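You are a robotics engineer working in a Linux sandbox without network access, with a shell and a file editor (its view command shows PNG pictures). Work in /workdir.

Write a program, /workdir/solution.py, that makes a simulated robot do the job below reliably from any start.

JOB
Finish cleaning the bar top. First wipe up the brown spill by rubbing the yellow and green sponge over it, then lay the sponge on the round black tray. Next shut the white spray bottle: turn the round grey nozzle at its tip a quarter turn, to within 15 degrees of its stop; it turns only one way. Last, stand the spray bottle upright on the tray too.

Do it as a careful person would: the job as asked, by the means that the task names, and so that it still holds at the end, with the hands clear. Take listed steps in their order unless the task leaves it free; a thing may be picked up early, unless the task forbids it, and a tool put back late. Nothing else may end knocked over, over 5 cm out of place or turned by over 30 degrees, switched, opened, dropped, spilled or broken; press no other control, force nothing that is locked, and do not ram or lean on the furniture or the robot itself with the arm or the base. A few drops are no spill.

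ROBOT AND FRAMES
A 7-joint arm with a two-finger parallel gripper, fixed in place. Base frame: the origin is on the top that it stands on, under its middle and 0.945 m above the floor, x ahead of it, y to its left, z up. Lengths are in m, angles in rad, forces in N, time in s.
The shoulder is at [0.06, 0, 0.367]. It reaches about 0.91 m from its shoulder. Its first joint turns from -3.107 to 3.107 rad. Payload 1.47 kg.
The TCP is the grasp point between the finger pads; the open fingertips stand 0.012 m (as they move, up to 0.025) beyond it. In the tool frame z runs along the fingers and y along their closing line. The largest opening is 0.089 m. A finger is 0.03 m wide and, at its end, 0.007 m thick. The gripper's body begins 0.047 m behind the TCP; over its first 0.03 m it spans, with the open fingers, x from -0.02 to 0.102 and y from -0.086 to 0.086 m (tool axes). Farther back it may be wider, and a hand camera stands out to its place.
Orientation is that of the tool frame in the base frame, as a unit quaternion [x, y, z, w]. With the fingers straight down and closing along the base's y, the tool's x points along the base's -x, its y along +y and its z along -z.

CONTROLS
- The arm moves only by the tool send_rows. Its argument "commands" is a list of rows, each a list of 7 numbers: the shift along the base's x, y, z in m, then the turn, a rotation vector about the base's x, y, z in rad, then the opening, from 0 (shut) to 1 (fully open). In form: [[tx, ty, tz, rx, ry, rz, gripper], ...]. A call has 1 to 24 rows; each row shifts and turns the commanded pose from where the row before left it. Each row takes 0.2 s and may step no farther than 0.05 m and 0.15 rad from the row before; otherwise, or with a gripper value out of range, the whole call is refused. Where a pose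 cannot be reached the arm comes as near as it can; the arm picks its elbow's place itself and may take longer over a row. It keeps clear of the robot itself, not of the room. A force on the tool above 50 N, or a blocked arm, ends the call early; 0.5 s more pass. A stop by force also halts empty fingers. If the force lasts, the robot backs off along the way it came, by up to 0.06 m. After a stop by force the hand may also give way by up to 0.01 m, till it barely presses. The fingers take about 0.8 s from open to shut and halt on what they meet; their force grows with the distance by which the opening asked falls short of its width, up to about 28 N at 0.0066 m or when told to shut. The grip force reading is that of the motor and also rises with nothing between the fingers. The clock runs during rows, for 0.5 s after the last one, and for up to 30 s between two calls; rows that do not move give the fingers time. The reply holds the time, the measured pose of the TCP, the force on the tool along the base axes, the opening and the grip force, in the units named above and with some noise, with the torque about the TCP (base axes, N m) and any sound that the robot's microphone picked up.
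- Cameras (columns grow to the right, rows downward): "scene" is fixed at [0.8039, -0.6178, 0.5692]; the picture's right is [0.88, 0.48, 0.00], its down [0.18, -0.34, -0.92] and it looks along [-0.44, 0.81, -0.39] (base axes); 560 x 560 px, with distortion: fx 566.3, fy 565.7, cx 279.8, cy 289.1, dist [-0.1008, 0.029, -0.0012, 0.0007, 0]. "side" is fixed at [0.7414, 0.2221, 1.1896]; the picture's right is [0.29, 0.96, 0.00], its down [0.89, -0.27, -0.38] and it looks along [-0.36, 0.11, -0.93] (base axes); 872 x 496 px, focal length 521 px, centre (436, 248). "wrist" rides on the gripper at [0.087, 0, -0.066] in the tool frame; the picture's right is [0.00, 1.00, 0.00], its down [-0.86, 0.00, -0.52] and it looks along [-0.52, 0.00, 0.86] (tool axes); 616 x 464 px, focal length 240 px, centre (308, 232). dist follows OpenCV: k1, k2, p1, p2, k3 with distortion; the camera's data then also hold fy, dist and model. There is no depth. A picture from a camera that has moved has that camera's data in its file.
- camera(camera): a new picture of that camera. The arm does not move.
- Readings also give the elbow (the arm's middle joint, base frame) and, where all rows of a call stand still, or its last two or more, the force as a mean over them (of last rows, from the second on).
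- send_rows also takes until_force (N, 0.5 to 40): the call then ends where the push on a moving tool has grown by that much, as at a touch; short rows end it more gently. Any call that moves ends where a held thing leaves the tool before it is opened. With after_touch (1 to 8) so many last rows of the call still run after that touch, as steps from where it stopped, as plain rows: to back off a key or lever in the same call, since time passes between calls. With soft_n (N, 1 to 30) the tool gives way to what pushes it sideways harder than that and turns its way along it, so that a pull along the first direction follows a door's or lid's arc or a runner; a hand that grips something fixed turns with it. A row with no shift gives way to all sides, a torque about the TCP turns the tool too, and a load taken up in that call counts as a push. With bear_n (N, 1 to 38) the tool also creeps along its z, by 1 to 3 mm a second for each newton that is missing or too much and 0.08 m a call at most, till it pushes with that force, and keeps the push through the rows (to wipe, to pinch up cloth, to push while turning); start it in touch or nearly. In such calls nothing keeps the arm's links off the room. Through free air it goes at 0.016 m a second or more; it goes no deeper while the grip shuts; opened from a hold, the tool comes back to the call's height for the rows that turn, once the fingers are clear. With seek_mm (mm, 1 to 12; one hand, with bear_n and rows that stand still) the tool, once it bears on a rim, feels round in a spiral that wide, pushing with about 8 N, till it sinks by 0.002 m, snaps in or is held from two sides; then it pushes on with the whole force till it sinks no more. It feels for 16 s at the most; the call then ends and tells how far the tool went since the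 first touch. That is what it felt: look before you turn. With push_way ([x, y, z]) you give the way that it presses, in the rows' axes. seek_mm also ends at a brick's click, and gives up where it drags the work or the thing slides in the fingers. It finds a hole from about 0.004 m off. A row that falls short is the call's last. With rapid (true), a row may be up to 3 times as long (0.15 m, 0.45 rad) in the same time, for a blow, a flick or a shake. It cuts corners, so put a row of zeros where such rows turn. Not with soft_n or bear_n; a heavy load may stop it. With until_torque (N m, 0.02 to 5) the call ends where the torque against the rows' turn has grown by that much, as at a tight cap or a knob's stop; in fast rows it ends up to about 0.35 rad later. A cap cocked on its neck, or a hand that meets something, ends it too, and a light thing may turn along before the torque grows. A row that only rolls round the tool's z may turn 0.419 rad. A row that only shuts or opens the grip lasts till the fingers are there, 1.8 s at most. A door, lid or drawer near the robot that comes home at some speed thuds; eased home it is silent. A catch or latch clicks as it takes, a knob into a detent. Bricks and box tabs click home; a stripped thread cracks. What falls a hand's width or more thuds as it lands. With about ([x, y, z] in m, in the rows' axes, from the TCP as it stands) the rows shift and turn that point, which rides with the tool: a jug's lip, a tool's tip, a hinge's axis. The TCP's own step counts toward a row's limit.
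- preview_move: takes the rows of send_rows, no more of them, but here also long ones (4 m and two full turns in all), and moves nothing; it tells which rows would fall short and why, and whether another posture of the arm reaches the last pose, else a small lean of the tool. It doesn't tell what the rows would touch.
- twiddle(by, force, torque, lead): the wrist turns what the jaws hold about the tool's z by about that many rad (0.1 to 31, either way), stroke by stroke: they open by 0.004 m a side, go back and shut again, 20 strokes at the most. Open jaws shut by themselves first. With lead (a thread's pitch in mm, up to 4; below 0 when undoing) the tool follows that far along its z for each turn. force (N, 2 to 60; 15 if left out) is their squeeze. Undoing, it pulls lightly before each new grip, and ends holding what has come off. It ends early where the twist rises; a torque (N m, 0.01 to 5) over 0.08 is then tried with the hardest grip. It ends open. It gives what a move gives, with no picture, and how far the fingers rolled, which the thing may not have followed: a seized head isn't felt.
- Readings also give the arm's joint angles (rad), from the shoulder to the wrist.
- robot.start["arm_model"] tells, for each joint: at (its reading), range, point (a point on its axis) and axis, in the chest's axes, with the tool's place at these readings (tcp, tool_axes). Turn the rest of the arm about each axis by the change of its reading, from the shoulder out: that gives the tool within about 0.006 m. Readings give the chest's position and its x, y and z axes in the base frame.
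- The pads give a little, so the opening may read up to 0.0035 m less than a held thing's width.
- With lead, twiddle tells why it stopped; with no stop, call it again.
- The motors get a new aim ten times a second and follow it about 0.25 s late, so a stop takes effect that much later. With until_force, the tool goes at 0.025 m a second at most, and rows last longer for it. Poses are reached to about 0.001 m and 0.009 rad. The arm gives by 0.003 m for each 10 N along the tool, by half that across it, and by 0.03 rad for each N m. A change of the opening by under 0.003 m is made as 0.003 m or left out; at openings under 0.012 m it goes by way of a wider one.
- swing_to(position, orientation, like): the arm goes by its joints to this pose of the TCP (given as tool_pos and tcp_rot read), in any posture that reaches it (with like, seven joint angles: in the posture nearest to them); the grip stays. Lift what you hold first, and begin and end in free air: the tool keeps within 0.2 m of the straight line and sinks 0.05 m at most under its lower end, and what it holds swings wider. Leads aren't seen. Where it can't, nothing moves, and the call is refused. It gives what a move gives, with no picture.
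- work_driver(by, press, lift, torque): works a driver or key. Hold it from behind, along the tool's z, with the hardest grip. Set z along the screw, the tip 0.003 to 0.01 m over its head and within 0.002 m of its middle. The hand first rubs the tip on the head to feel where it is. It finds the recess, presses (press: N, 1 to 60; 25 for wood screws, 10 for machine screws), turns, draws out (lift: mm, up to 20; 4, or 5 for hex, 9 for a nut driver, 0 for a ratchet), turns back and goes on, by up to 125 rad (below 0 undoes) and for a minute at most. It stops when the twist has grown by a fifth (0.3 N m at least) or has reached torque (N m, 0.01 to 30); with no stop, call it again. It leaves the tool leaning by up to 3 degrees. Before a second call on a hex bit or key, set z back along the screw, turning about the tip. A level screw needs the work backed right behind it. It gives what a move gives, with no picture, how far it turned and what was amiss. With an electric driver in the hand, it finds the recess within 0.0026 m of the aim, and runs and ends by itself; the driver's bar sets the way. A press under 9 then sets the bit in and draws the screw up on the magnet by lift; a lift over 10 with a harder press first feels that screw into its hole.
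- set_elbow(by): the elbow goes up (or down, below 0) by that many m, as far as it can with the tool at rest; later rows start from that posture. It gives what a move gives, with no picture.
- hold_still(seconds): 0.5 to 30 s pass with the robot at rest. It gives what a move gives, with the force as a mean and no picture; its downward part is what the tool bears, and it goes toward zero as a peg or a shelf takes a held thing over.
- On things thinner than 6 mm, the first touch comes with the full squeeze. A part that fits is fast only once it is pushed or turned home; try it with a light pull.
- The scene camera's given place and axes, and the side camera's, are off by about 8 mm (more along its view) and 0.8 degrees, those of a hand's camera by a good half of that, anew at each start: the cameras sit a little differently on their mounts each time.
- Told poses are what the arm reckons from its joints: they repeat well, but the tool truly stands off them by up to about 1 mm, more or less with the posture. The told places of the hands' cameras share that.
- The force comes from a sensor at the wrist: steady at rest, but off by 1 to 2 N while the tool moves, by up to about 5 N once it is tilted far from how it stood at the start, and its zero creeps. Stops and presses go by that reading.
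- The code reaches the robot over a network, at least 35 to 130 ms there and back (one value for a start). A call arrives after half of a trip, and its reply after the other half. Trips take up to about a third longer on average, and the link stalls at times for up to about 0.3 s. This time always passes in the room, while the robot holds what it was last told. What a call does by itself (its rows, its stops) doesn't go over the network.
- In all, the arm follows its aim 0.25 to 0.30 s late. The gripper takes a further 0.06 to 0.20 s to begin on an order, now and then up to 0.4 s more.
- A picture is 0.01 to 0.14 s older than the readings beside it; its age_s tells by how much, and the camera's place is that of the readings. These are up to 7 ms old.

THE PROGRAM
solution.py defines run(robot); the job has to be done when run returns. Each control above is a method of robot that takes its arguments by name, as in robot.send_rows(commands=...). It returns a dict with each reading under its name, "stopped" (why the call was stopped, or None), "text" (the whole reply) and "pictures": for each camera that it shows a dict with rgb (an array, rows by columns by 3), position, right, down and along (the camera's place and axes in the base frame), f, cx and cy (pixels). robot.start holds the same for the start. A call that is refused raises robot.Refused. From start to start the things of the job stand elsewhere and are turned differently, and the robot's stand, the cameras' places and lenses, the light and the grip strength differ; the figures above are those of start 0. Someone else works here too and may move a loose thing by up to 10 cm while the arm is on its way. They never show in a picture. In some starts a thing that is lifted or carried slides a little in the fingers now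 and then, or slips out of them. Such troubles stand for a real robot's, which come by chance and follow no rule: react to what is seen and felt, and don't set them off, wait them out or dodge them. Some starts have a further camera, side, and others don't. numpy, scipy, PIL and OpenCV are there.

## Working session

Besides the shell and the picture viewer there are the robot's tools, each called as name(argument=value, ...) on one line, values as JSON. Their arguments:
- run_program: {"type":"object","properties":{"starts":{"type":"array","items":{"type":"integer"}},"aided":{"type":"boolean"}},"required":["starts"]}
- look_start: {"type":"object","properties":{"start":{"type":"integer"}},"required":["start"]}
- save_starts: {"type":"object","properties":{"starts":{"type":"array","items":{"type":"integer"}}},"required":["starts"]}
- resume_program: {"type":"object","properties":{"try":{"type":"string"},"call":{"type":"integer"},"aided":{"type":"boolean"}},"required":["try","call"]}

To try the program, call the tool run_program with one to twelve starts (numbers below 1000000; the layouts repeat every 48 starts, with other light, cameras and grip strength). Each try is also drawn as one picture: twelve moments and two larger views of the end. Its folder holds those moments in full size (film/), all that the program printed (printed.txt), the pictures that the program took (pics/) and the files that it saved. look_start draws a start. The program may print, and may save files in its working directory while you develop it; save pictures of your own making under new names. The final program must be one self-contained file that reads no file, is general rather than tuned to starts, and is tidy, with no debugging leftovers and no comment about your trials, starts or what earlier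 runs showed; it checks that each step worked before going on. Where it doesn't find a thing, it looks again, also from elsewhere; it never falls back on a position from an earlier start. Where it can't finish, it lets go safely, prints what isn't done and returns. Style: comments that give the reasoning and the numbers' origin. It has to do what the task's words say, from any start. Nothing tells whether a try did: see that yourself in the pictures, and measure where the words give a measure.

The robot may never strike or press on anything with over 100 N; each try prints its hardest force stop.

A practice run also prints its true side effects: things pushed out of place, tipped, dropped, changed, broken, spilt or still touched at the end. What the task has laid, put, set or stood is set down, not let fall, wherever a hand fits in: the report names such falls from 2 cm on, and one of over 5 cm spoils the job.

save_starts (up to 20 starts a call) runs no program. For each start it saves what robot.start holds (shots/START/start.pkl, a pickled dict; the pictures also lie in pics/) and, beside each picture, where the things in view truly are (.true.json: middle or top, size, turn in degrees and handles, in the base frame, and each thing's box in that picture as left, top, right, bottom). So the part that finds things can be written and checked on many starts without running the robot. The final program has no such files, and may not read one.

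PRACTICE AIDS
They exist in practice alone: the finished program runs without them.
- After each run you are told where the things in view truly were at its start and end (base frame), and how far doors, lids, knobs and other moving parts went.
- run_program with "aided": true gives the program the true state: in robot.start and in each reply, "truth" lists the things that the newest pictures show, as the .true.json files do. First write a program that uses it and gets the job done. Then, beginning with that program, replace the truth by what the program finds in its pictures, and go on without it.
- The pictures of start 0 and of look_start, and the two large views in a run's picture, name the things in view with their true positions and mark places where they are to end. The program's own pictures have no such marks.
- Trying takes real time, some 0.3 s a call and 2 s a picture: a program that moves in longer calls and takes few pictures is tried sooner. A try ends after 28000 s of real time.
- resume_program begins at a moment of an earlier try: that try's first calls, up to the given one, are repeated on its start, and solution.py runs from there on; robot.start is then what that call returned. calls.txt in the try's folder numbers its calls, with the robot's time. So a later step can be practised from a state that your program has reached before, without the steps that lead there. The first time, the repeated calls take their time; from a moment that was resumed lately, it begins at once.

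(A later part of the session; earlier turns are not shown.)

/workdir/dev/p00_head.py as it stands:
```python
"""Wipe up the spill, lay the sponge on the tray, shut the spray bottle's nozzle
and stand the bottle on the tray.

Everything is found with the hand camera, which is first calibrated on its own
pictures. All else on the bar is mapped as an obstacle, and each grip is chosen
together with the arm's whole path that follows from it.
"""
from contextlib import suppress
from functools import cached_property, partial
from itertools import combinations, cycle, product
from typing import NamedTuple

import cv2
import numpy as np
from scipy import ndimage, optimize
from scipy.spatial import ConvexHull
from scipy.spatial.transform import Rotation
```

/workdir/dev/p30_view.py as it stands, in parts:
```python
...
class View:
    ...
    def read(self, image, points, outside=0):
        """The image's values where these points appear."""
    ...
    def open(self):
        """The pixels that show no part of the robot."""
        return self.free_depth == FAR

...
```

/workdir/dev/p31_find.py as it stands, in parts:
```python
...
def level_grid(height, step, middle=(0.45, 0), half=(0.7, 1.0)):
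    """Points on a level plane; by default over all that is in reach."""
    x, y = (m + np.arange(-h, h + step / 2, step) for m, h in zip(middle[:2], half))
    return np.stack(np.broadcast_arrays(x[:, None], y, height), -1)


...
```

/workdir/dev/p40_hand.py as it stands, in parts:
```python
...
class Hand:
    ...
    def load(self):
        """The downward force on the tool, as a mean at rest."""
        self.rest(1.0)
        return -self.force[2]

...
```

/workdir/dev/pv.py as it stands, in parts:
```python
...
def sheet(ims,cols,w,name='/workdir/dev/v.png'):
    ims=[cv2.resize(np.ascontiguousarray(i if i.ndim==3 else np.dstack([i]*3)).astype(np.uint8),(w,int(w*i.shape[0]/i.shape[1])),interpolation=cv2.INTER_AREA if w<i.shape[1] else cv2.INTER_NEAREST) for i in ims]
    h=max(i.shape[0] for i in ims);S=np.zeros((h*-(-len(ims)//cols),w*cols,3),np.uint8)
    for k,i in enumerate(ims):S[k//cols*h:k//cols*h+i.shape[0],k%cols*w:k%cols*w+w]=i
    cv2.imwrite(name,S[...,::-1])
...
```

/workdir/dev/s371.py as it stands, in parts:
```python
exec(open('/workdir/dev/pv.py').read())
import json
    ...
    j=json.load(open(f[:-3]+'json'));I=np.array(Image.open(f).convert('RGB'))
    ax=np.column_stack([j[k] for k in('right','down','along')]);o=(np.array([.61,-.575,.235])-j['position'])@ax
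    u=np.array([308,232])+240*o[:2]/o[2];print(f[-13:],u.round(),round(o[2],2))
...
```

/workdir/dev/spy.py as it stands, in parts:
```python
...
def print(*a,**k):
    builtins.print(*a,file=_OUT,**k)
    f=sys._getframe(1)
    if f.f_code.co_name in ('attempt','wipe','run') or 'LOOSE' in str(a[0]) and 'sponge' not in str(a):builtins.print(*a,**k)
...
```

View /workdir/dev/v.png

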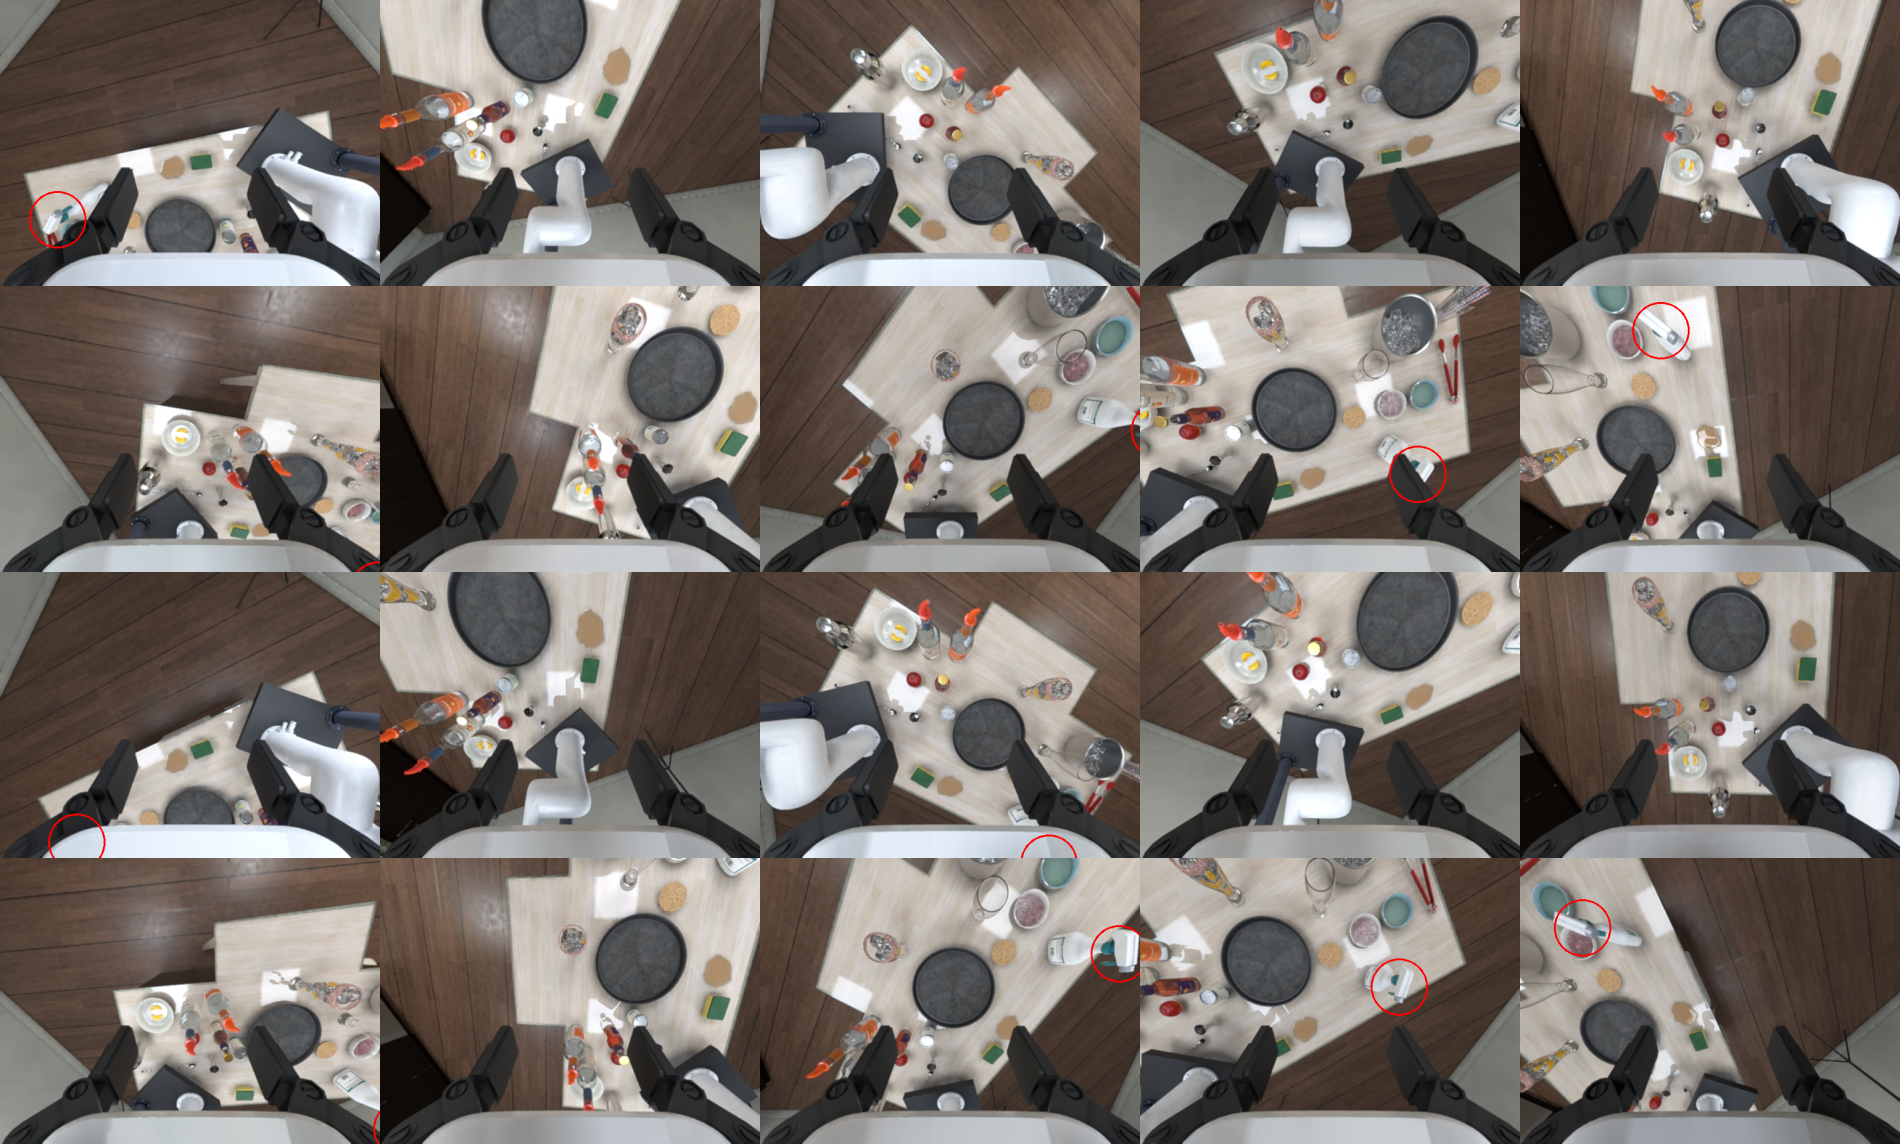

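run_program(starts=[5788,51389,146958,959215,187232,627969])

```text
start 5788: the program ran to its end; ended at 347 s after 224 calls; force stops 0; side effects: none; picture: runs/051_start5788/film.png
truly, at the start (base frame, m): sponge middle [0.563, 0.532, 0.016]; round tray middle [0.636, 0.212, 0.012], turned -135.0 degrees; spray bottle nozzle middle [0.2, 0.192, 0.259], turned to 90.0 degrees (shut 0.0, open 90.0); spray bottle middle [0.239, 0.162, 0.135], turned -37.0 degrees; spray bottle trigger middle [0.21, 0.184, 0.225], turned to -0.0 degrees (shut 0.0, open 20.0)
truly, at the end (base frame, m): sponge middle [0.707, 0.218, 0.02]; round tray middle [0.636, 0.212, 0.012], turned -135.0 degrees; spray bottle nozzle middle [0.536, 0.173, 0.263], turned to 0.0 degrees (shut 0.0, open 90.0); spray bottle middle [0.571, 0.207, 0.139], turned 44.0 degrees; spray bottle trigger middle [0.545, 0.181, 0.229], turned to -0.0 degrees (shut 0.0, open 20.0); ice cube middle [0.786, -0.01, 0.221], turned -128.0 degrees; ice cube middle [0.773, 0.001, 0.194], turned -141.0 degrees; ice cube middle [0.796, 0.02, 0.194], turned -137.0 degrees; twist-off cap middle [0.912, 0.368, 0.226], turned -105.0 degrees; sugar-rimmed glass middle [0.79, 0.004, 0.113], turned -135.0 degrees; plain tall glass middle [0.484, -0.039, 0.113], turned -135.0 degrees; scored flap middle [0.786, 0.363, 0.095], turned to 0.0 degrees (shut 0.0, open 80.0); ring pull middle [0.795, 0.383, 0.097], turned to -0.0 degrees (shut 0.0, open 85.0); pour spout middle [1.031, 0.267, 0.301], turned -111.0 degrees
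truly, parts that move: spray bottle nozzle turns from 0 (shut) to 90 (open) degrees: 90 at the start, -0 to 90 on the way, 0 at the end; spray bottle trigger turns from 0 (shut) to 20 (open) degrees: -0 at the start, -0 to -0 on the way, -0 at the end; ring pull turns from 0 (shut) to 85 (open) degrees: -0 at the start, -0 to -0 on the way, -0 at the end; scored flap turns from 0 (shut) to 80 (open) degrees: 0 at the start, 0 to 0 on the way, 0 at the end
The spill is wiped up, the nozzle is shut, and sponge and bottle are on the tray.

start 51389: the program ran to its end; ended at 294 s after 203 calls; force stops 0; side effects: none; picture: runs/051_start51389/film.png
truly, at the start (base frame, m): sponge middle [0.579, 0.504, 0.016]; round tray middle [0.601, 0.177, 0.012], turned -135.0 degrees; spray bottle nozzle middle [0.222, 0.277, 0.259], turned to 90.0 degrees (shut 0.0, open 90.0); spray bottle middle [0.228, 0.228, 0.135], turned -83.0 degrees; spray bottle trigger middle [0.224, 0.264, 0.225], turned to -0.0 degrees (shut 0.0, open 20.0)
truly, at the end (base frame, m): sponge middle [0.674, 0.163, 0.02]; round tray middle [0.601, 0.177, 0.012], turned -135.0 degrees; spray bottle nozzle middle [0.481, 0.138, 0.263], turned to 0.1 degrees (shut 0.0, open 90.0); spray bottle middle [0.53, 0.135, 0.139], turned -4.0 degrees; spray bottle trigger middle [0.494, 0.137, 0.229], turned to -0.0 degrees (shut 0.0, open 20.0); ice cube middle [0.751, -0.045, 0.221], turned -128.0 degrees; ice cube middle [0.737, -0.035, 0.194], turned -141.0 degrees; ice cube middle [0.76, -0.016, 0.194], turned -137.0 degrees
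truly, parts that move: spray bottle nozzle turns from 0 (shut) to 90 (open) degrees: 90 at the start, 0.1 to 90 on the way, 0.1 at the end; spray bottle trigger turns from 0 (shut) to 20 (open) degrees: -0 at the start, -0 to -0 on the way, -0 at the end; scored flap turns from 0 (shut) to 80 (open) degrees: 0 at the start, 0 to 0 on the way, 0 at the end; ring pull turns from 0 (shut) to 85 (open) degrees: -0 at the start, -0 to -0 on the way, -0 at the end; top bar drawer unit drawer slides from 0 (shut) to 475 (open) mm: 0 at the start, 0 to 0 on the way, 0 at the end
The spill is wiped up, the nozzle is shut, and sponge and bottle are on the tray.

start 146958: the program ran to its end; ended at 339 s after 230 calls; force stops 0; side effects: none; picture: runs/051_start146958/film.png
truly, at the start (base frame, m): sponge middle [0.129, -0.233, 0.016]; round tray middle [0.495, -0.071, 0.012], turned -45.0 degrees; spray bottle nozzle middle [0.579, -0.522, 0.259], turned to 90.0 degrees (shut 0.0, open 90.0); spray bottle middle [0.584, -0.473, 0.135], turned 84.0 degrees; spray bottle trigger middle [0.58, -0.51, 0.225], turned to -0.0 degrees (shut 0.0, open 20.0)
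truly, at the end (base frame, m): sponge middle [0.477, 0.005, 0.02]; round tray middle [0.495, -0.071, 0.012], turned -45.0 degrees; spray bottle nozzle middle [0.55, -0.197, 0.263], turned to 0.4 degrees (shut 0.0, open 90.0); spray bottle middle [0.522, -0.156, 0.139], turned 124.0 degrees; spray bottle trigger middle [0.543, -0.187, 0.229], turned to -0.0 degrees (shut 0.0, open 20.0); twist-off cap middle [0.339, 0.205, 0.226], turned -15.0 degrees; scored flap middle [0.345, 0.079, 0.095], turned to 0.0 degrees (shut 0.0, open 80.0); ring pull middle [0.325, 0.089, 0.097], turned to -0.0 degrees (shut 0.0, open 85.0); pour spout middle [0.44, 0.324, 0.301], turned -21.0 degrees; ice cube middle [0.688, 0.089, 0.194], turned -47.0 degrees; ice cube middle [0.717, 0.079, 0.221], turned -38.0 degrees; ice cube middle [0.707, 0.066, 0.194], turned -51.0 degrees; lemon-lime soda can middle [0.332, 0.085, 0.05], turned -25.0 degrees; pour spout middle [0.332, 0.361, 0.307], turned -21.0 degrees; peach bellini bottle middle [0.339, 0.205, 0.113], turned -15.0 degrees
truly, parts that move: spray bottle nozzle turns from 0 (shut) to 90 (open) degrees: 90 at the start, 0.4 to 90 on the way, 0.4 at the end; spray bottle trigger turns from 0 (shut) to 20 (open) degrees: -0 at the start, -0 to -0 on the way, -0 at the end; ring pull turns from 0 (shut) to 85 (open) degrees: -0 at the start, -0 to -0 on the way, -0 at the end; scored flap turns from 0 (shut) to 80 (open) degrees: 0 at the start, 0 to 0 on the way, 0 at the end
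The spill is wiped up, the nozzle is shut, and sponge and bottle are on the tray.

start 959215: the program ran to its end; ended at 443 s after 302 calls; force stops 0; side effects: none; picture: runs/051_start959215/film.png
truly, at the start (base frame, m): sponge middle [0.527, 0.623, 0.016]; round tray middle [0.636, 0.212, 0.012], turned -135.0 degrees; spray bottle nozzle middle [0.215, 0.398, 0.259], turned to 90.0 degrees (shut 0.0, open 90.0); spray bottle middle [0.248, 0.362, 0.135], turned -47.0 degrees; spray bottle trigger middle [0.223, 0.389, 0.225], turned to -0.0 degrees (shut 0.0, open 20.0)
truly, at the end (base frame, m): sponge middle [0.703, 0.181, 0.02]; round tray middle [0.636, 0.212, 0.012], turned -135.0 degrees; spray bottle nozzle middle [0.599, 0.334, 0.263], turned to 0.9 degrees (shut 0.0, open 90.0); spray bottle middle [0.6, 0.285, 0.139], turned -89.0 degrees; ice cube middle [0.786, -0.01, 0.221], turned -128.0 degrees; ice cube middle [0.773, 0.001, 0.194], turned -141.0 degrees; ice cube middle [0.796, 0.02, 0.194], turned -137.0 degrees; sugar-rimmed glass middle [0.79, 0.004, 0.113], turned -135.0 degrees; spray bottle trigger middle [0.599, 0.322, 0.229], turned to -0.0 degrees (shut 0.0, open 20.0); plain tall glass middle [0.484, -0.039, 0.113], turned -135.0 degrees; pour spout middle [1.031, 0.267, 0.301], turned -111.0 degrees; ice cube middle [0.44, -0.166, 0.07], turned -102.0 degrees; twist-off cap middle [0.912, 0.368, 0.226], turned -105.0 degrees; ice cube middle [0.464, -0.194, 0.067], turned -141.0 degrees
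truly, parts that move: spray bottle nozzle turns from 0 (shut) to 90 (open) degrees: 90 at the start, 0.9 to 90 on the way, 0.9 at the end; spray bottle trigger turns from 0 (shut) to 20 (open) degrees: -0 at the start, -0 to -0 on the way, -0 at the end; ring pull turns from 0 (shut) to 85 (open) degrees: -0 at the start, -0 to -0 on the way, -0 at the end; scored flap turns from 0 (shut) to 80 (open) degrees: 0 at the start, 0 to 0 on the way, 0 at the end; top bar drawer unit drawer slides from 0 (shut) to 475 (open) mm: 0 at the start, 0 to 0 on the way, 0 at the end
The spill is wiped up, the nozzle is shut, and sponge and bottle are on the tray.

start 187232: the program ran to its end; ended at 314 s after 219 calls; force stops 0; side effects: none; picture: runs/051_start187232/film.png
truly, at the start (base frame, m): sponge middle [0.163, -0.275, 0.016]; round tray middle [0.566, -0.141, 0.012], turned -45.0 degrees; spray bottle nozzle middle [0.601, -0.611, 0.259], turned to 90.0 degrees (shut 0.0, open 90.0); spray bottle middle [0.636, -0.577, 0.135], turned 43.0 degrees
truly, at the end (base frame, m): sponge middle [0.553, -0.068, 0.02]; round tray middle [0.566, -0.141, 0.012], turned -45.0 degrees; spray bottle nozzle middle [0.575, -0.281, 0.263], turned to 1.8 degrees (shut 0.0, open 90.0); spray bottle middle [0.579, -0.232, 0.139], turned 86.0 degrees; twist-off cap middle [0.41, 0.135, 0.226], turned -15.0 degrees; pour spout middle [0.51, 0.253, 0.301], turned -21.0 degrees; scored flap middle [0.415, 0.009, 0.095], turned to 0.0 degrees (shut 0.0, open 80.0); ring pull middle [0.395, 0.018, 0.097], turned to -0.0 degrees (shut 0.0, open 85.0); pour spout middle [0.403, 0.29, 0.307], turned -21.0 degrees; peach bellini bottle middle [0.41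, 0.135, 0.113], turned -15.0 degrees; lemon-lime soda can middle [0.403, 0.014, 0.05], turned -25.0 degrees; spray bottle trigger middle [0.576, -0.269, 0.229], turned to -0.0 degrees (shut 0.0, open 20.0); ice cube middle [0.758, 0.018, 0.194], turned -47.0 degrees; ice cube middle [0.788, 0.008, 0.221], turned -38.0 degrees; ice cube middle [0.777, -0.005, 0.194], turned -51.0 degrees; peach vodka bottle middle [0.51, 0.253, 0.143], turned -21.0 degrees
truly, parts that move: spray bottle nozzle turns from 0 (shut) to 90 (open) degrees: 90 at the start, 1.8 to 90 on the way, 1.8 at the end; spray bottle trigger turns from 0 (shut) to 20 (open) degrees: -0 at the start, -0 to -0 on the way, -0 at the end; ring pull turns from 0 (shut) to 85 (open) degrees: -0 at the start, -0 to -0 on the way, -0 at the end; scored flap turns from 0 (shut) to 80 (open) degrees: 0 at the start, 0 to 0 on the way, 0 at the end; top bar drawer unit drawer slides from 0 (shut) to 475 (open) mm: 0 at the start, 0 to 0 on the way, 0 at the end
The spill is wiped up, the nozzle is shut, and sponge and bottle are on the tray.

start 627969: the program ran to its end; ended at 327 s after 226 calls; force stops 0; side effects: none; picture: runs/051_start627969/film.png
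truly, at the start (base frame, m): sponge middle [0.5, 0.523, 0.016]; round tray middle [0.601, 0.177, 0.012], turned -135.0 degrees; spray bottle nozzle middle [0.187, 0.161, 0.259], turned to 90.0 degrees (shut 0.0, open 90.0); spray bottle middle [0.235, 0.15, 0.135], turned -12.0 degrees; spray bottle trigger middle [0.199, 0.158, 0.225], turned to -0.0 degrees (shut 0.0, open 20.0)
truly, at the end (base frame, m): sponge middle [0.672, 0.176, 0.02]; round tray middle [0.601, 0.177, 0.012], turned -135.0 degrees; spray bottle nozzle middle [0.492, 0.155, 0.263], turned to 0.0 degrees (shut 0.0, open 90.0); spray bottle middle [0.535, 0.177, 0.139], turned 27.0 degrees; spray bottle trigger middle [0.503, 0.16, 0.229], turned to -0.0 degrees (shut 0.0, open 20.0); ice cube middle [0.751, -0.046, 0.221], turned -128.0 degrees; ice cube middle [0.737, -0.035, 0.194], turned -141.0 degrees; ice cube middle [0.76, -0.016, 0.194], turned -137.0 degrees
truly, parts that move: spray bottle nozzle turns from 0 (shut) to 90 (open) degrees: 90 at the start, 0 to 90 on the way, 0 at the end; spray bottle trigger turns from 0 (shut) to 20 (open) degrees: -0 at the start, -0 to -0 on the way, -0 at the end; ring pull turns from 0 (shut) to 85 (open) degrees: -0 at the start, -0 to -0 on the way, -0 at the end; scored flap turns from 0 (shut) to 80 (open) degrees: 0 at the start, 0 to 0 on the way, 0 at the end; top bar drawer unit drawer slides from 0 (shut) to 475 (open) mm: 0 at the start, 0 to 0 on the way, 0 at the end
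The spill is wiped up, the nozzle is shut, and sponge and bottle are on the tray.
```

```bash
cd /workdir; OMP_NUM_THREADS=1 python dev/spillcheck.py $(cd runs; ls -d 051_*); md5sum solution.py
```

```text
051_start146958 spill at 0.24 -0.28, 93 cm2; still brown 0.0%
051_start187232 spill at 0.14 -0.30, 26 cm2; still brown 0.0%
051_start51389 spill at 0.41 0.41, 87 cm2; still brown 0.0%
051_start5788 spill at 0.39 0.44, 103 cm2; still brown 0.0%
051_start627969 spill at 0.37 0.42, 83 cm2; still brown 0.0%
051_start959215 spill at 0.45 0.44, 75 cm2; still brown 0.0%
2cde32aae40b3df9cbccd5cb12e6acb2  solution.py
```

View /workdir/dev/spills.png

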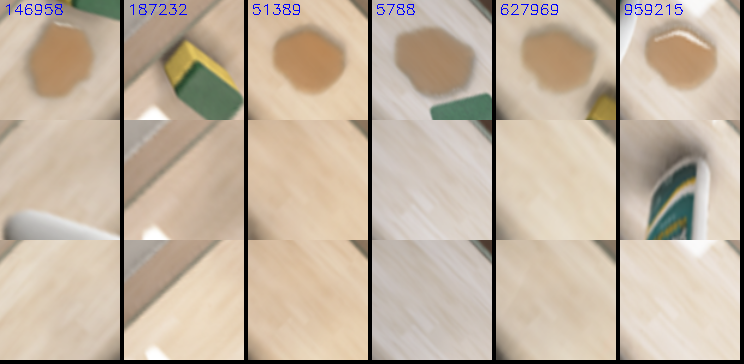

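View /workdir/runs/051_start959215/film.png

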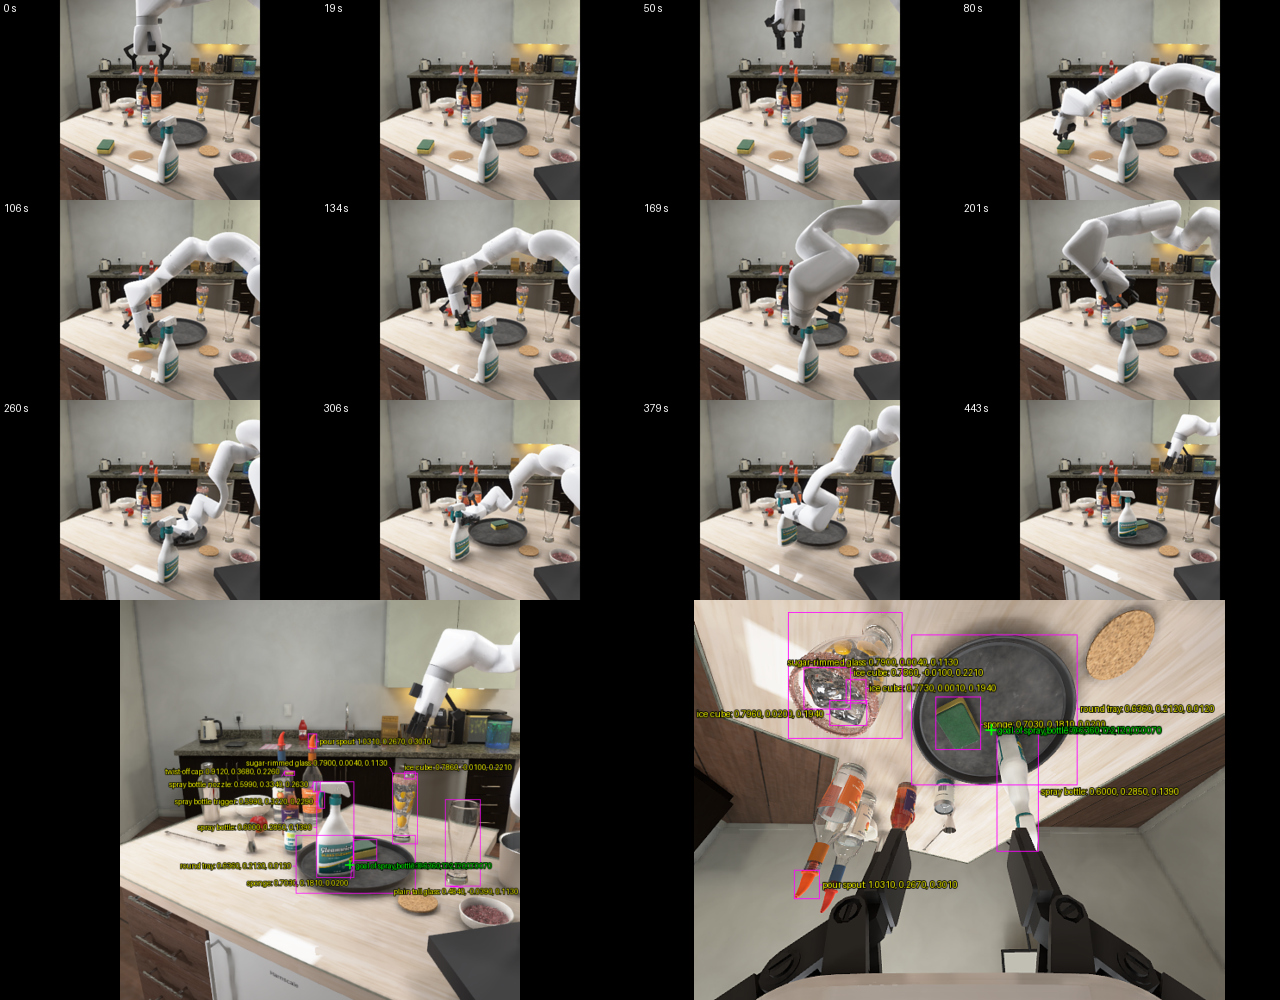

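```bash
cd /workdir; ls runs/051_start187232/film; python - <<'P'
import glob
from PIL import Image
fs=sorted(glob.glob('/workdir/runs/051_start187232/film/*.png'));fs=[f for f in fs if 'wrist' not in f]
a,b=Image.open(fs[0]),Image.open(fs[-1]);print(fs[0],fs[-1],a.size)
S=Image.new('RGB',(a.width+b.width,max(a.height,b.height)));S.paste(a,(0,0));S.paste(b,(a.width,0));S.save('/workdir/dev/v.png')
P
```

```text
00_0s.png
01_19s.png
02_36s.png
03_78s.png
04_96s.png
05_114s.png
06_134s.png
07_158s.png
08_189s.png
09_235s.png
10_275s.png
11_314s.png
/workdir/runs/051_start187232/film/00_0s.png /workdir/runs/051_start187232/film/11_314s.png (640, 400)
```

View /workdir/dev/v.png

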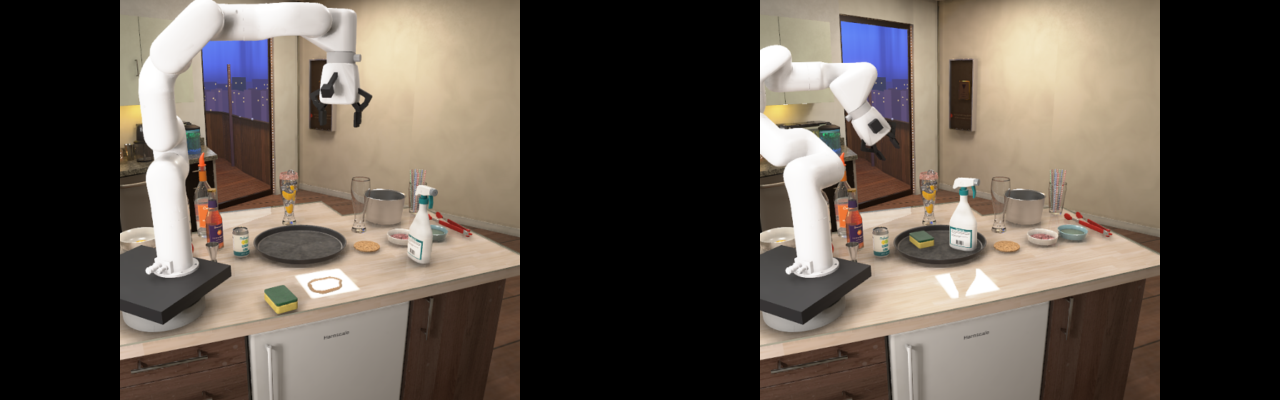

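```bash
cd /workdir/dev; cat > s187.py <<'P'
exec(open('/workdir/dev/pv.py').read())
import json
from PIL import Image
fs=sorted(glob.glob('/workdir/runs/051_start187232/pics/*_wrist.png'))[1:]
g=level_grid(0,.0015,(.31,-.34),(.13,.13));ims=[]
for f in fs:
    j=json.load(open(f[:-3]+'json'));I=np.array(Image.open(f).convert('RGB'))
    ax=np.column_stack([j[k] for k in('right','down','along')]);o=(g-j['position'])@ax
    u=(np.array([307.5,231.5])+240*o[...,:2]/o[...,2:]).astype(np.float32)
    if o[...,2].min()>.05 and u.min()>0 and u[...,0].max()<616 and u[...,1].max()<330:
        R=cv2.remap(I,u,None,cv2.INTER_LINEAR);cv2.putText(R,f[-13:-10],(3,14),0,.5,(0,0,255),1);ims.append(R)
sheet(ims,6,174)
P
OMP_NUM_THREADS=1 python s187.py
```

```text
(no output)
```

View /workdir/dev/v.png

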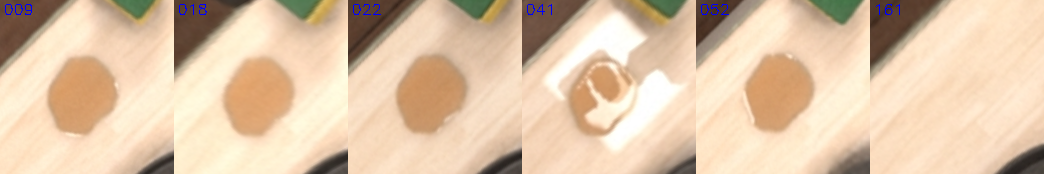

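run_program(starts=[480047,720019,240016,721474,228803,274404])

```text
start 480047: the program ran to its end; ended at 335 s after 234 calls; force stops 0; side effects: none; picture: runs/052_start480047/film.png
truly, at the start (base frame, m): sponge middle [0.544, 0.622, 0.016]; round tray middle [0.636, 0.212, 0.012], turned -135.0 degrees; spray bottle nozzle middle [0.213, 0.373, 0.259], turned to 90.0 degrees (shut 0.0, open 90.0); spray bottle middle [0.261, 0.363, 0.135], turned -11.0 degrees; spray bottle trigger middle [0.225, 0.37, 0.225], turned to -0.0 degrees (shut 0.0, open 20.0)
truly, at the end (base frame, m): sponge middle [0.661, 0.276, 0.02]; round tray middle [0.636, 0.212, 0.012], turned -135.0 degrees; spray bottle nozzle middle [0.57, 0.224, 0.263], turned to 0.4 degrees (shut 0.0, open 90.0); spray bottle middle [0.566, 0.175, 0.139], turned -94.0 degrees; spray bottle trigger middle [0.569, 0.211, 0.229], turned to -0.0 degrees (shut 0.0, open 20.0); ice cube middle [0.786, -0.01, 0.221], turned -128.0 degrees; ice cube middle [0.773, 0.001, 0.194], turned -141.0 degrees; ice cube middle [0.796, 0.02, 0.194], turned -137.0 degrees; plain tall glass middle [0.484, -0.039, 0.113], turned -135.0 degrees; sugar-rimmed glass middle [0.79, 0.004, 0.113], turned -135.0 degrees; ice cube middle [0.44, -0.166, 0.07], turned -102.0 degrees; ice cube middle [0.399, -0.172, 0.07], turned -127.0 degrees; coaster middle [0.403, 0.113, 0.003], turned -127.0 degrees; ice cube middle [0.382, -0.204, 0.073], turned -136.0 degrees
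truly, parts that move: spray bottle nozzle turns from 0 (shut) to 90 (open) degrees: 90 at the start, 0.4 to 90 on the way, 0.4 at the end; spray bottle trigger turns from 0 (shut) to 20 (open) degrees: -0 at the start, -0 to -0 on the way, -0 at the end; ring pull turns from 0 (shut) to 85 (open) degrees: -0 at the start, -0 to -0 on the way, -0 at the end; scored flap turns from 0 (shut) to 80 (open) degrees: 0 at the start, 0 to 0 on the way, 0 at the end; top bar drawer unit drawer slides from 0 (shut) to 475 (open) mm: 0 at the start, 0 to 0 on the way, 0 at the end
The spill is wiped up, the nozzle is shut, and sponge and bottle are on the tray.

start 720019: the program ran to its end; ended at 445 s after 320 calls; force stops 0; side effects: none; picture: runs/052_start720019/film.png
truly, at the start (base frame, m): sponge middle [0.623, 0.629, 0.016]; round tray middle [0.636, 0.212, 0.012], turned -135.0 degrees; spray bottle nozzle middle [0.306, 0.315, 0.259], turned to 90.0 degrees (shut 0.0, open 90.0); spray bottle middle [0.33, 0.272, 0.135], turned -61.0 degrees; plain tall glass middle [0.484, -0.039, 0.113], turned -135.0 degrees; spray bottle trigger middle [0.312, 0.304, 0.225], turned to -0.0 degrees (shut 0.0, open 20.0); ice cube middle [0.44, -0.166, 0.07], turned -102.0 degrees; ice cube middle [0.399, -0.172, 0.07], turned -127.0 degrees; ice cube middle [0.382, -0.204, 0.073], turned -136.0 degrees; ice cube middle [0.786, -0.01, 0.221], turned -128.0 degrees; ice cube middle [0.464, -0.194, 0.067], turned -141.0 degrees
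truly, at the end (base frame, m): sponge middle [0.709, 0.197, 0.02]; round tray middle [0.636, 0.212, 0.012], turned -135.0 degrees; spray bottle nozzle middle [0.599, 0.327, 0.263], turned to 0.1 degrees (shut 0.0, open 90.0); spray bottle middle [0.59, 0.278, 0.139], turned -101.0 degrees; spray bottle trigger middle [0.597, 0.314, 0.229], turned to -0.0 degrees (shut 0.0, open 20.0); ice cube middle [0.786, -0.01, 0.221], turned -128.0 degrees; plain tall glass middle [0.484, -0.039, 0.113], turned -135.0 degrees; sugar-rimmed glass middle [0.79, 0.004, 0.113], turned -135.0 degrees; coaster middle [0.403, 0.113, 0.003], turned -127.0 degrees; scored flap middle [0.786, 0.363, 0.095], turned to 0.0 degrees (shut 0.0, open 80.0)
truly, parts that move: spray bottle nozzle turns from 0 (shut) to 90 (open) degrees: 90 at the start, 0.1 to 90 on the way, 0.1 at the end; spray bottle trigger turns from 0 (shut) to 20 (open) degrees: -0 at the start, -0 to -0 on the way, -0 at the end; ring pull turns from 0 (shut) to 85 (open) degrees: -0 at the start, -0 to -0 on the way, -0 at the end; scored flap turns from 0 (shut) to 80 (open) degrees: 0 at the start, 0 to 0 on the way, 0 at the end; top bar drawer unit drawer slides from 0 (shut) to 475 (open) mm: 0 at the start, 0 to 0 on the way, 0 at the end; second bar drawer unit drawer slides from 0 (shut) to 475 (open) mm: 0 at the start, 0 to 0 on the way, 0 at the end
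The spill is wiped up, the nozzle is shut, and sponge and bottle are on the tray.

start 240016: the program ran to its end; ended at 493 s after 319 calls; force stops 0; side effects: none; picture: runs/052_start240016/film.png
truly, at the start (base frame, m): sponge middle [0.537, 0.563, 0.016]; round tray middle [0.636, 0.212, 0.012], turned -135.0 degrees; spray bottle nozzle middle [0.24, 0.361, 0.259], turned to 90.0 degrees (shut 0.0, open 90.0); spray bottle middle [0.263, 0.318, 0.135], turned -61.0 degrees; plain tall glass middle [0.484, -0.039, 0.113], turned -135.0 degrees; ice cube middle [0.44, -0.166, 0.07], turned -102.0 degrees; ice cube middle [0.399, -0.172, 0.07], turned -127.0 degrees; ice cube middle [0.382, -0.204, 0.073], turned -136.0 degrees; spray bottle trigger middle [0.246, 0.35, 0.225], turned to -0.0 degrees (shut 0.0, open 20.0); ice cube middle [0.464, -0.194, 0.067], turned -141.0 degrees; ice cube middle [0.381, -0.184, 0.049], turned -132.0 degrees; ice cube middle [0.363, -0.226, 0.069], turned -98.0 degrees; sugar dish middle [0.293, -0.011, 0.014], turned -135.0 degrees; coaster middle [0.403, 0.113, 0.003], turned -127.0 degrees; ice cube middle [0.786, -0.01, 0.221], turned -128.0 degrees; ice cube middle [0.414, -0.236, 0.061], turned -69.0 degrees
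truly, at the end (base frame, m): sponge middle [0.658, 0.278, 0.02]; round tray middle [0.636, 0.212, 0.012], turned -135.0 degrees; spray bottle nozzle middle [0.609, 0.203, 0.263], turned to 0.0 degrees (shut 0.0, open 90.0); spray bottle middle [0.571, 0.172, 0.139], turned -141.0 degrees; spray bottle trigger middle [0.599, 0.195, 0.229], turned to -0.0 degrees (shut 0.0, open 20.0); ice cube middle [0.786, -0.01, 0.221], turned -128.0 degrees; ice cube middle [0.796, 0.02, 0.194], turned -137.0 degrees; twist-off cap middle [0.912, 0.368, 0.226], turned -105.0 degrees; sugar-rimmed glass middle [0.79, 0.004, 0.113], turned -135.0 degrees; scored flap middle [0.786, 0.363, 0.095], turned to 0.0 degrees (shut 0.0, open 80.0); pour spout middle [1.031, 0.267, 0.301], turned -111.0 degrees; plain tall glass middle [0.484, -0.039, 0.113], turned -135.0 degrees; ring pull middle [0.795, 0.383, 0.097], turned to -0.0 degrees (shut 0.0, open 85.0)
truly, parts that move: spray bottle nozzle turns from 0 (shut) to 90 (open) degrees: 90 at the start, -0 to 90 on the way, 0 at the end; spray bottle trigger turns from 0 (shut) to 20 (open) degrees: -0 at the start, -0 to -0 on the way, -0 at the end; ring pull turns from 0 (shut) to 85 (open) degrees: -0 at the start, -0 to -0 on the way, -0 at the end; scored flap turns from 0 (shut) to 80 (open) degrees: 0 at the start, 0 to 0 on the way, 0 at the end; top bar drawer unit drawer slides from 0 (shut) to 475 (open) mm: 0 at the start, 0 to 0 on the way, 0 at the end
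The spill is wiped up, the nozzle is shut, and sponge and bottle are on the tray.

start 721474: the program ran to its end; ended at 309 s after 207 calls; force stops 0; side effects: none; picture: runs/052_start721474/film.png
truly, at the start (base frame, m): sponge middle [0.557, 0.472, 0.016]; round tray middle [0.601, 0.177, 0.012], turned -135.0 degrees; spray bottle nozzle middle [0.192, 0.254, 0.259], turned to 90.0 degrees (shut 0.0, open 90.0); spray bottle middle [0.239, 0.268, 0.135], turned 17.0 degrees; spray bottle trigger middle [0.204, 0.257, 0.225], turned to -0.0 degrees (shut 0.0, open 20.0)
truly, at the end (base frame, m): sponge middle [0.675, 0.155, 0.02]; round tray middle [0.601, 0.177, 0.012], turned -135.0 degrees; spray bottle nozzle middle [0.476, 0.129, 0.263], turned to 0.0 degrees (shut 0.0, open 90.0); spray bottle middle [0.523, 0.142, 0.139], turned 15.0 degrees; spray bottle trigger middle [0.488, 0.132, 0.229], turned to -0.0 degrees (shut 0.0, open 20.0); ice cube middle [0.751, -0.045, 0.221], turned -128.0 degrees; ice cube middle [0.737, -0.035, 0.194], turned -141.0 degrees; ice cube middle [0.76, -0.016, 0.194], turned -137.0 degrees
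truly, parts that move: spray bottle nozzle turns from 0 (shut) to 90 (open) degrees: 90 at the start, 0 to 90 on the way, 0 at the end; spray bottle trigger turns from 0 (shut) to 20 (open) degrees: -0 at the start, -0 to -0 on the way, -0 at the end; ring pull turns from 0 (shut) to 85 (open) degrees: -0 at the start, -0 to -0 on the way, -0 at the end; scored flap turns from 0 (shut) to 80 (open) degrees: 0 at the start, 0 to 0 on the way, 0 at the end
The spill is wiped up, the nozzle is shut, and sponge and bottle are on the tray.

start 228803: the program ran to its end; ended at 430 s after 311 calls; force stops 0; side effects: none; picture: runs/052_start228803/film.png
truly, at the start (base frame, m): sponge middle [0.895, -0.023, 0.016]; round tray middle [0.6, -0.3, 0.012], turned 180.0 degrees; spray bottle nozzle middle [0.433, 0.036, 0.259], turned to 90.0 degrees (shut 0.0, open 90.0); spray bottle middle [0.43, -0.013, 0.135], turned -93.0 degrees; spray bottle trigger middle [0.432, 0.024, 0.225], turned to -0.0 degrees (shut 0.0, open 20.0)
truly, at the end (base frame, m): sponge middle [0.663, -0.263, 0.02]; round tray middle [0.6, -0.3, 0.012], turned 180.0 degrees; spray bottle nozzle middle [0.569, -0.26, 0.263], turned to 0.0 degrees (shut 0.0, open 90.0); spray bottle middle [0.528, -0.286, 0.139], turned -148.0 degrees; spray bottle trigger middle [0.559, -0.267, 0.229], turned to -0.0 degrees (shut 0.0, open 20.0); ice cube middle [0.548, -0.563, 0.221], turned -173.0 degrees; ice cube middle [0.547, -0.546, 0.194], turned 174.0 degrees; ice cube middle [0.576, -0.549, 0.194], turned 178.0 degrees; plain tall glass middle [0.315, -0.37, 0.113], turned 180.0 degrees; sugar-rimmed glass middle [0.561, -0.556, 0.113], turned 180.0 degrees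; ice cube middle [0.194, -0.428, 0.07], turned -147.0 degrees; ice cube middle [0.19, -0.465, 0.067], turned 174.0 degrees; ice cube middle [0.16, -0.404, 0.07], turned -172.0 degrees; ice cube middle [0.197, -0.489, 0.047], turned -162.0 degrees; ice cube middle [0.184, -0.515, 0.056], turned 138.0 degrees; coaster middle [0.365, -0.205, 0.003], turned -172.0 degrees
truly, parts that move: spray bottle nozzle turns from 0 (shut) to 90 (open) degrees: 90 at the start, -0 to 90 on the way, 0 at the end; spray bottle trigger turns from 0 (shut) to 20 (open) degrees: -0 at the start, -0 to -0 on the way, -0 at the end; scored flap turns from 0 (shut) to 80 (open) degrees: 0 at the start, 0 to 0 on the way, 0 at the end; ring pull turns from 0 (shut) to 85 (open) degrees: -0 at the start, -0 to -0 on the way, -0 at the end; top bar drawer unit drawer slides from 0 (shut) to 475 (open) mm: 0 at the start, 0 to 0 on the way, 0 at the end; second bar drawer unit drawer slides from 0 (shut) to 475 (open) mm: 0 at the start, 0 to 0 on the way, 0 at the end
The spill is wiped up, the nozzle is shut, and sponge and bottle are on the tray.

start 274404: the program ran to its end; ended at 293 s after 198 calls; force stops 0; side effects: none; picture: runs/052_start274404/film.png
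truly, at the start (base frame, m): sponge middle [0.435, 0.557, 0.016]; round tray middle [0.601, 0.177, 0.012], turned -135.0 degrees; spray bottle nozzle middle [0.214, 0.288, 0.259], turned to 90.0 degrees (shut 0.0, open 90.0); spray bottle middle [0.254, 0.26, 0.135], turned -35.0 degrees; spray bottle trigger middle [0.224, 0.281, 0.225], turned to -0.0 degrees (shut 0.0, open 20.0)
truly, at the end (base frame, m): sponge middle [0.671, 0.153, 0.02]; round tray middle [0.601, 0.177, 0.012], turned -135.0 degrees; spray bottle nozzle middle [0.49, 0.19, 0.263], turned to 0.0 degrees (shut 0.0, open 90.0); spray bottle middle [0.539, 0.194, 0.139], turned 5.0 degrees; spray bottle trigger middle [0.503, 0.191, 0.229], turned to -0.0 degrees (shut 0.0, open 20.0); ice cube middle [0.751, -0.045, 0.221], turned -128.0 degrees; ice cube middle [0.737, -0.035, 0.194], turned -141.0 degrees; ice cube middle [0.76, -0.016, 0.194], turned -137.0 degrees; ice cube middle [0.766, -0.049, 0.195], turned -141.0 degrees
truly, parts that move: spray bottle nozzle turns from 0 (shut) to 90 (open) degrees: 90 at the start, -0 to 90 on the way, 0 at the end; spray bottle trigger turns from 0 (shut) to 20 (open) degrees: -0 at the start, -0 to -0 on the way, -0 at the end; ring pull turns from 0 (shut) to 85 (open) degrees: -0 at the start, -0 to -0 on the way, -0 at the end; scored flap turns from 0 (shut) to 80 (open) degrees: 0 at the start, 0 to 0 on the way, 0 at the end
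The spill is wiped up, the nozzle is shut, and sponge and bottle are on the tray.
```

```bash
cd /workdir; md5sum solution.py dev/clean_50.py; ls runs | tail -20; OMP_NUM_THREADS=1 python dev/spillcheck.py $(cd runs; ls -d 052_*)
```

```text
2cde32aae40b3df9cbccd5cb12e6acb2  solution.py
2cde32aae40b3df9cbccd5cb12e6acb2  dev/clean_50.py
049_start238
049_start475775
050_start130010
050_start270262
050_start371015
050_start394969
050_start48027
050_start550392
051_start146958
051_start187232
051_start51389
051_start5788
051_start627969
051_start959215
052_start228803
052_start240016
052_start274404
052_start480047
052_start720019
052_start721474
052_start228803 spill at 0.61 0.01, 63 cm2; still brown 0.0%
052_start240016 spill at 0.43 0.45, 93 cm2; still brown 0.0%
052_start274404 spill at 0.38 0.46, 80 cm2; still brown 0.0%
052_start480047 spill at 0.41 0.46, 81 cm2; still brown 0.0%
052_start720019 spill at 0.44 0.45, 90 cm2; still brown 0.0%
052_start721474 spill at 0.38 0.42, 86 cm2; still brown 0.0%
```

View /workdir/dev/spills.png

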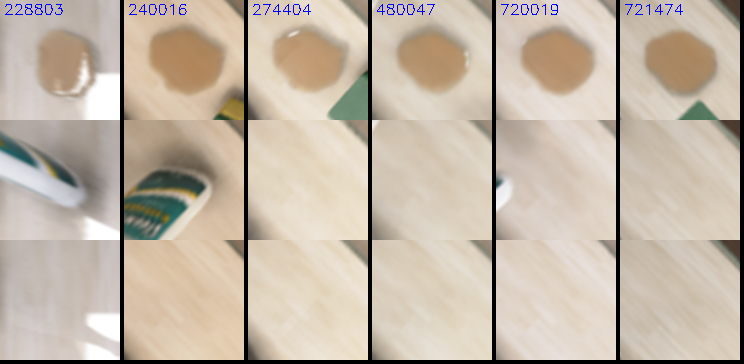

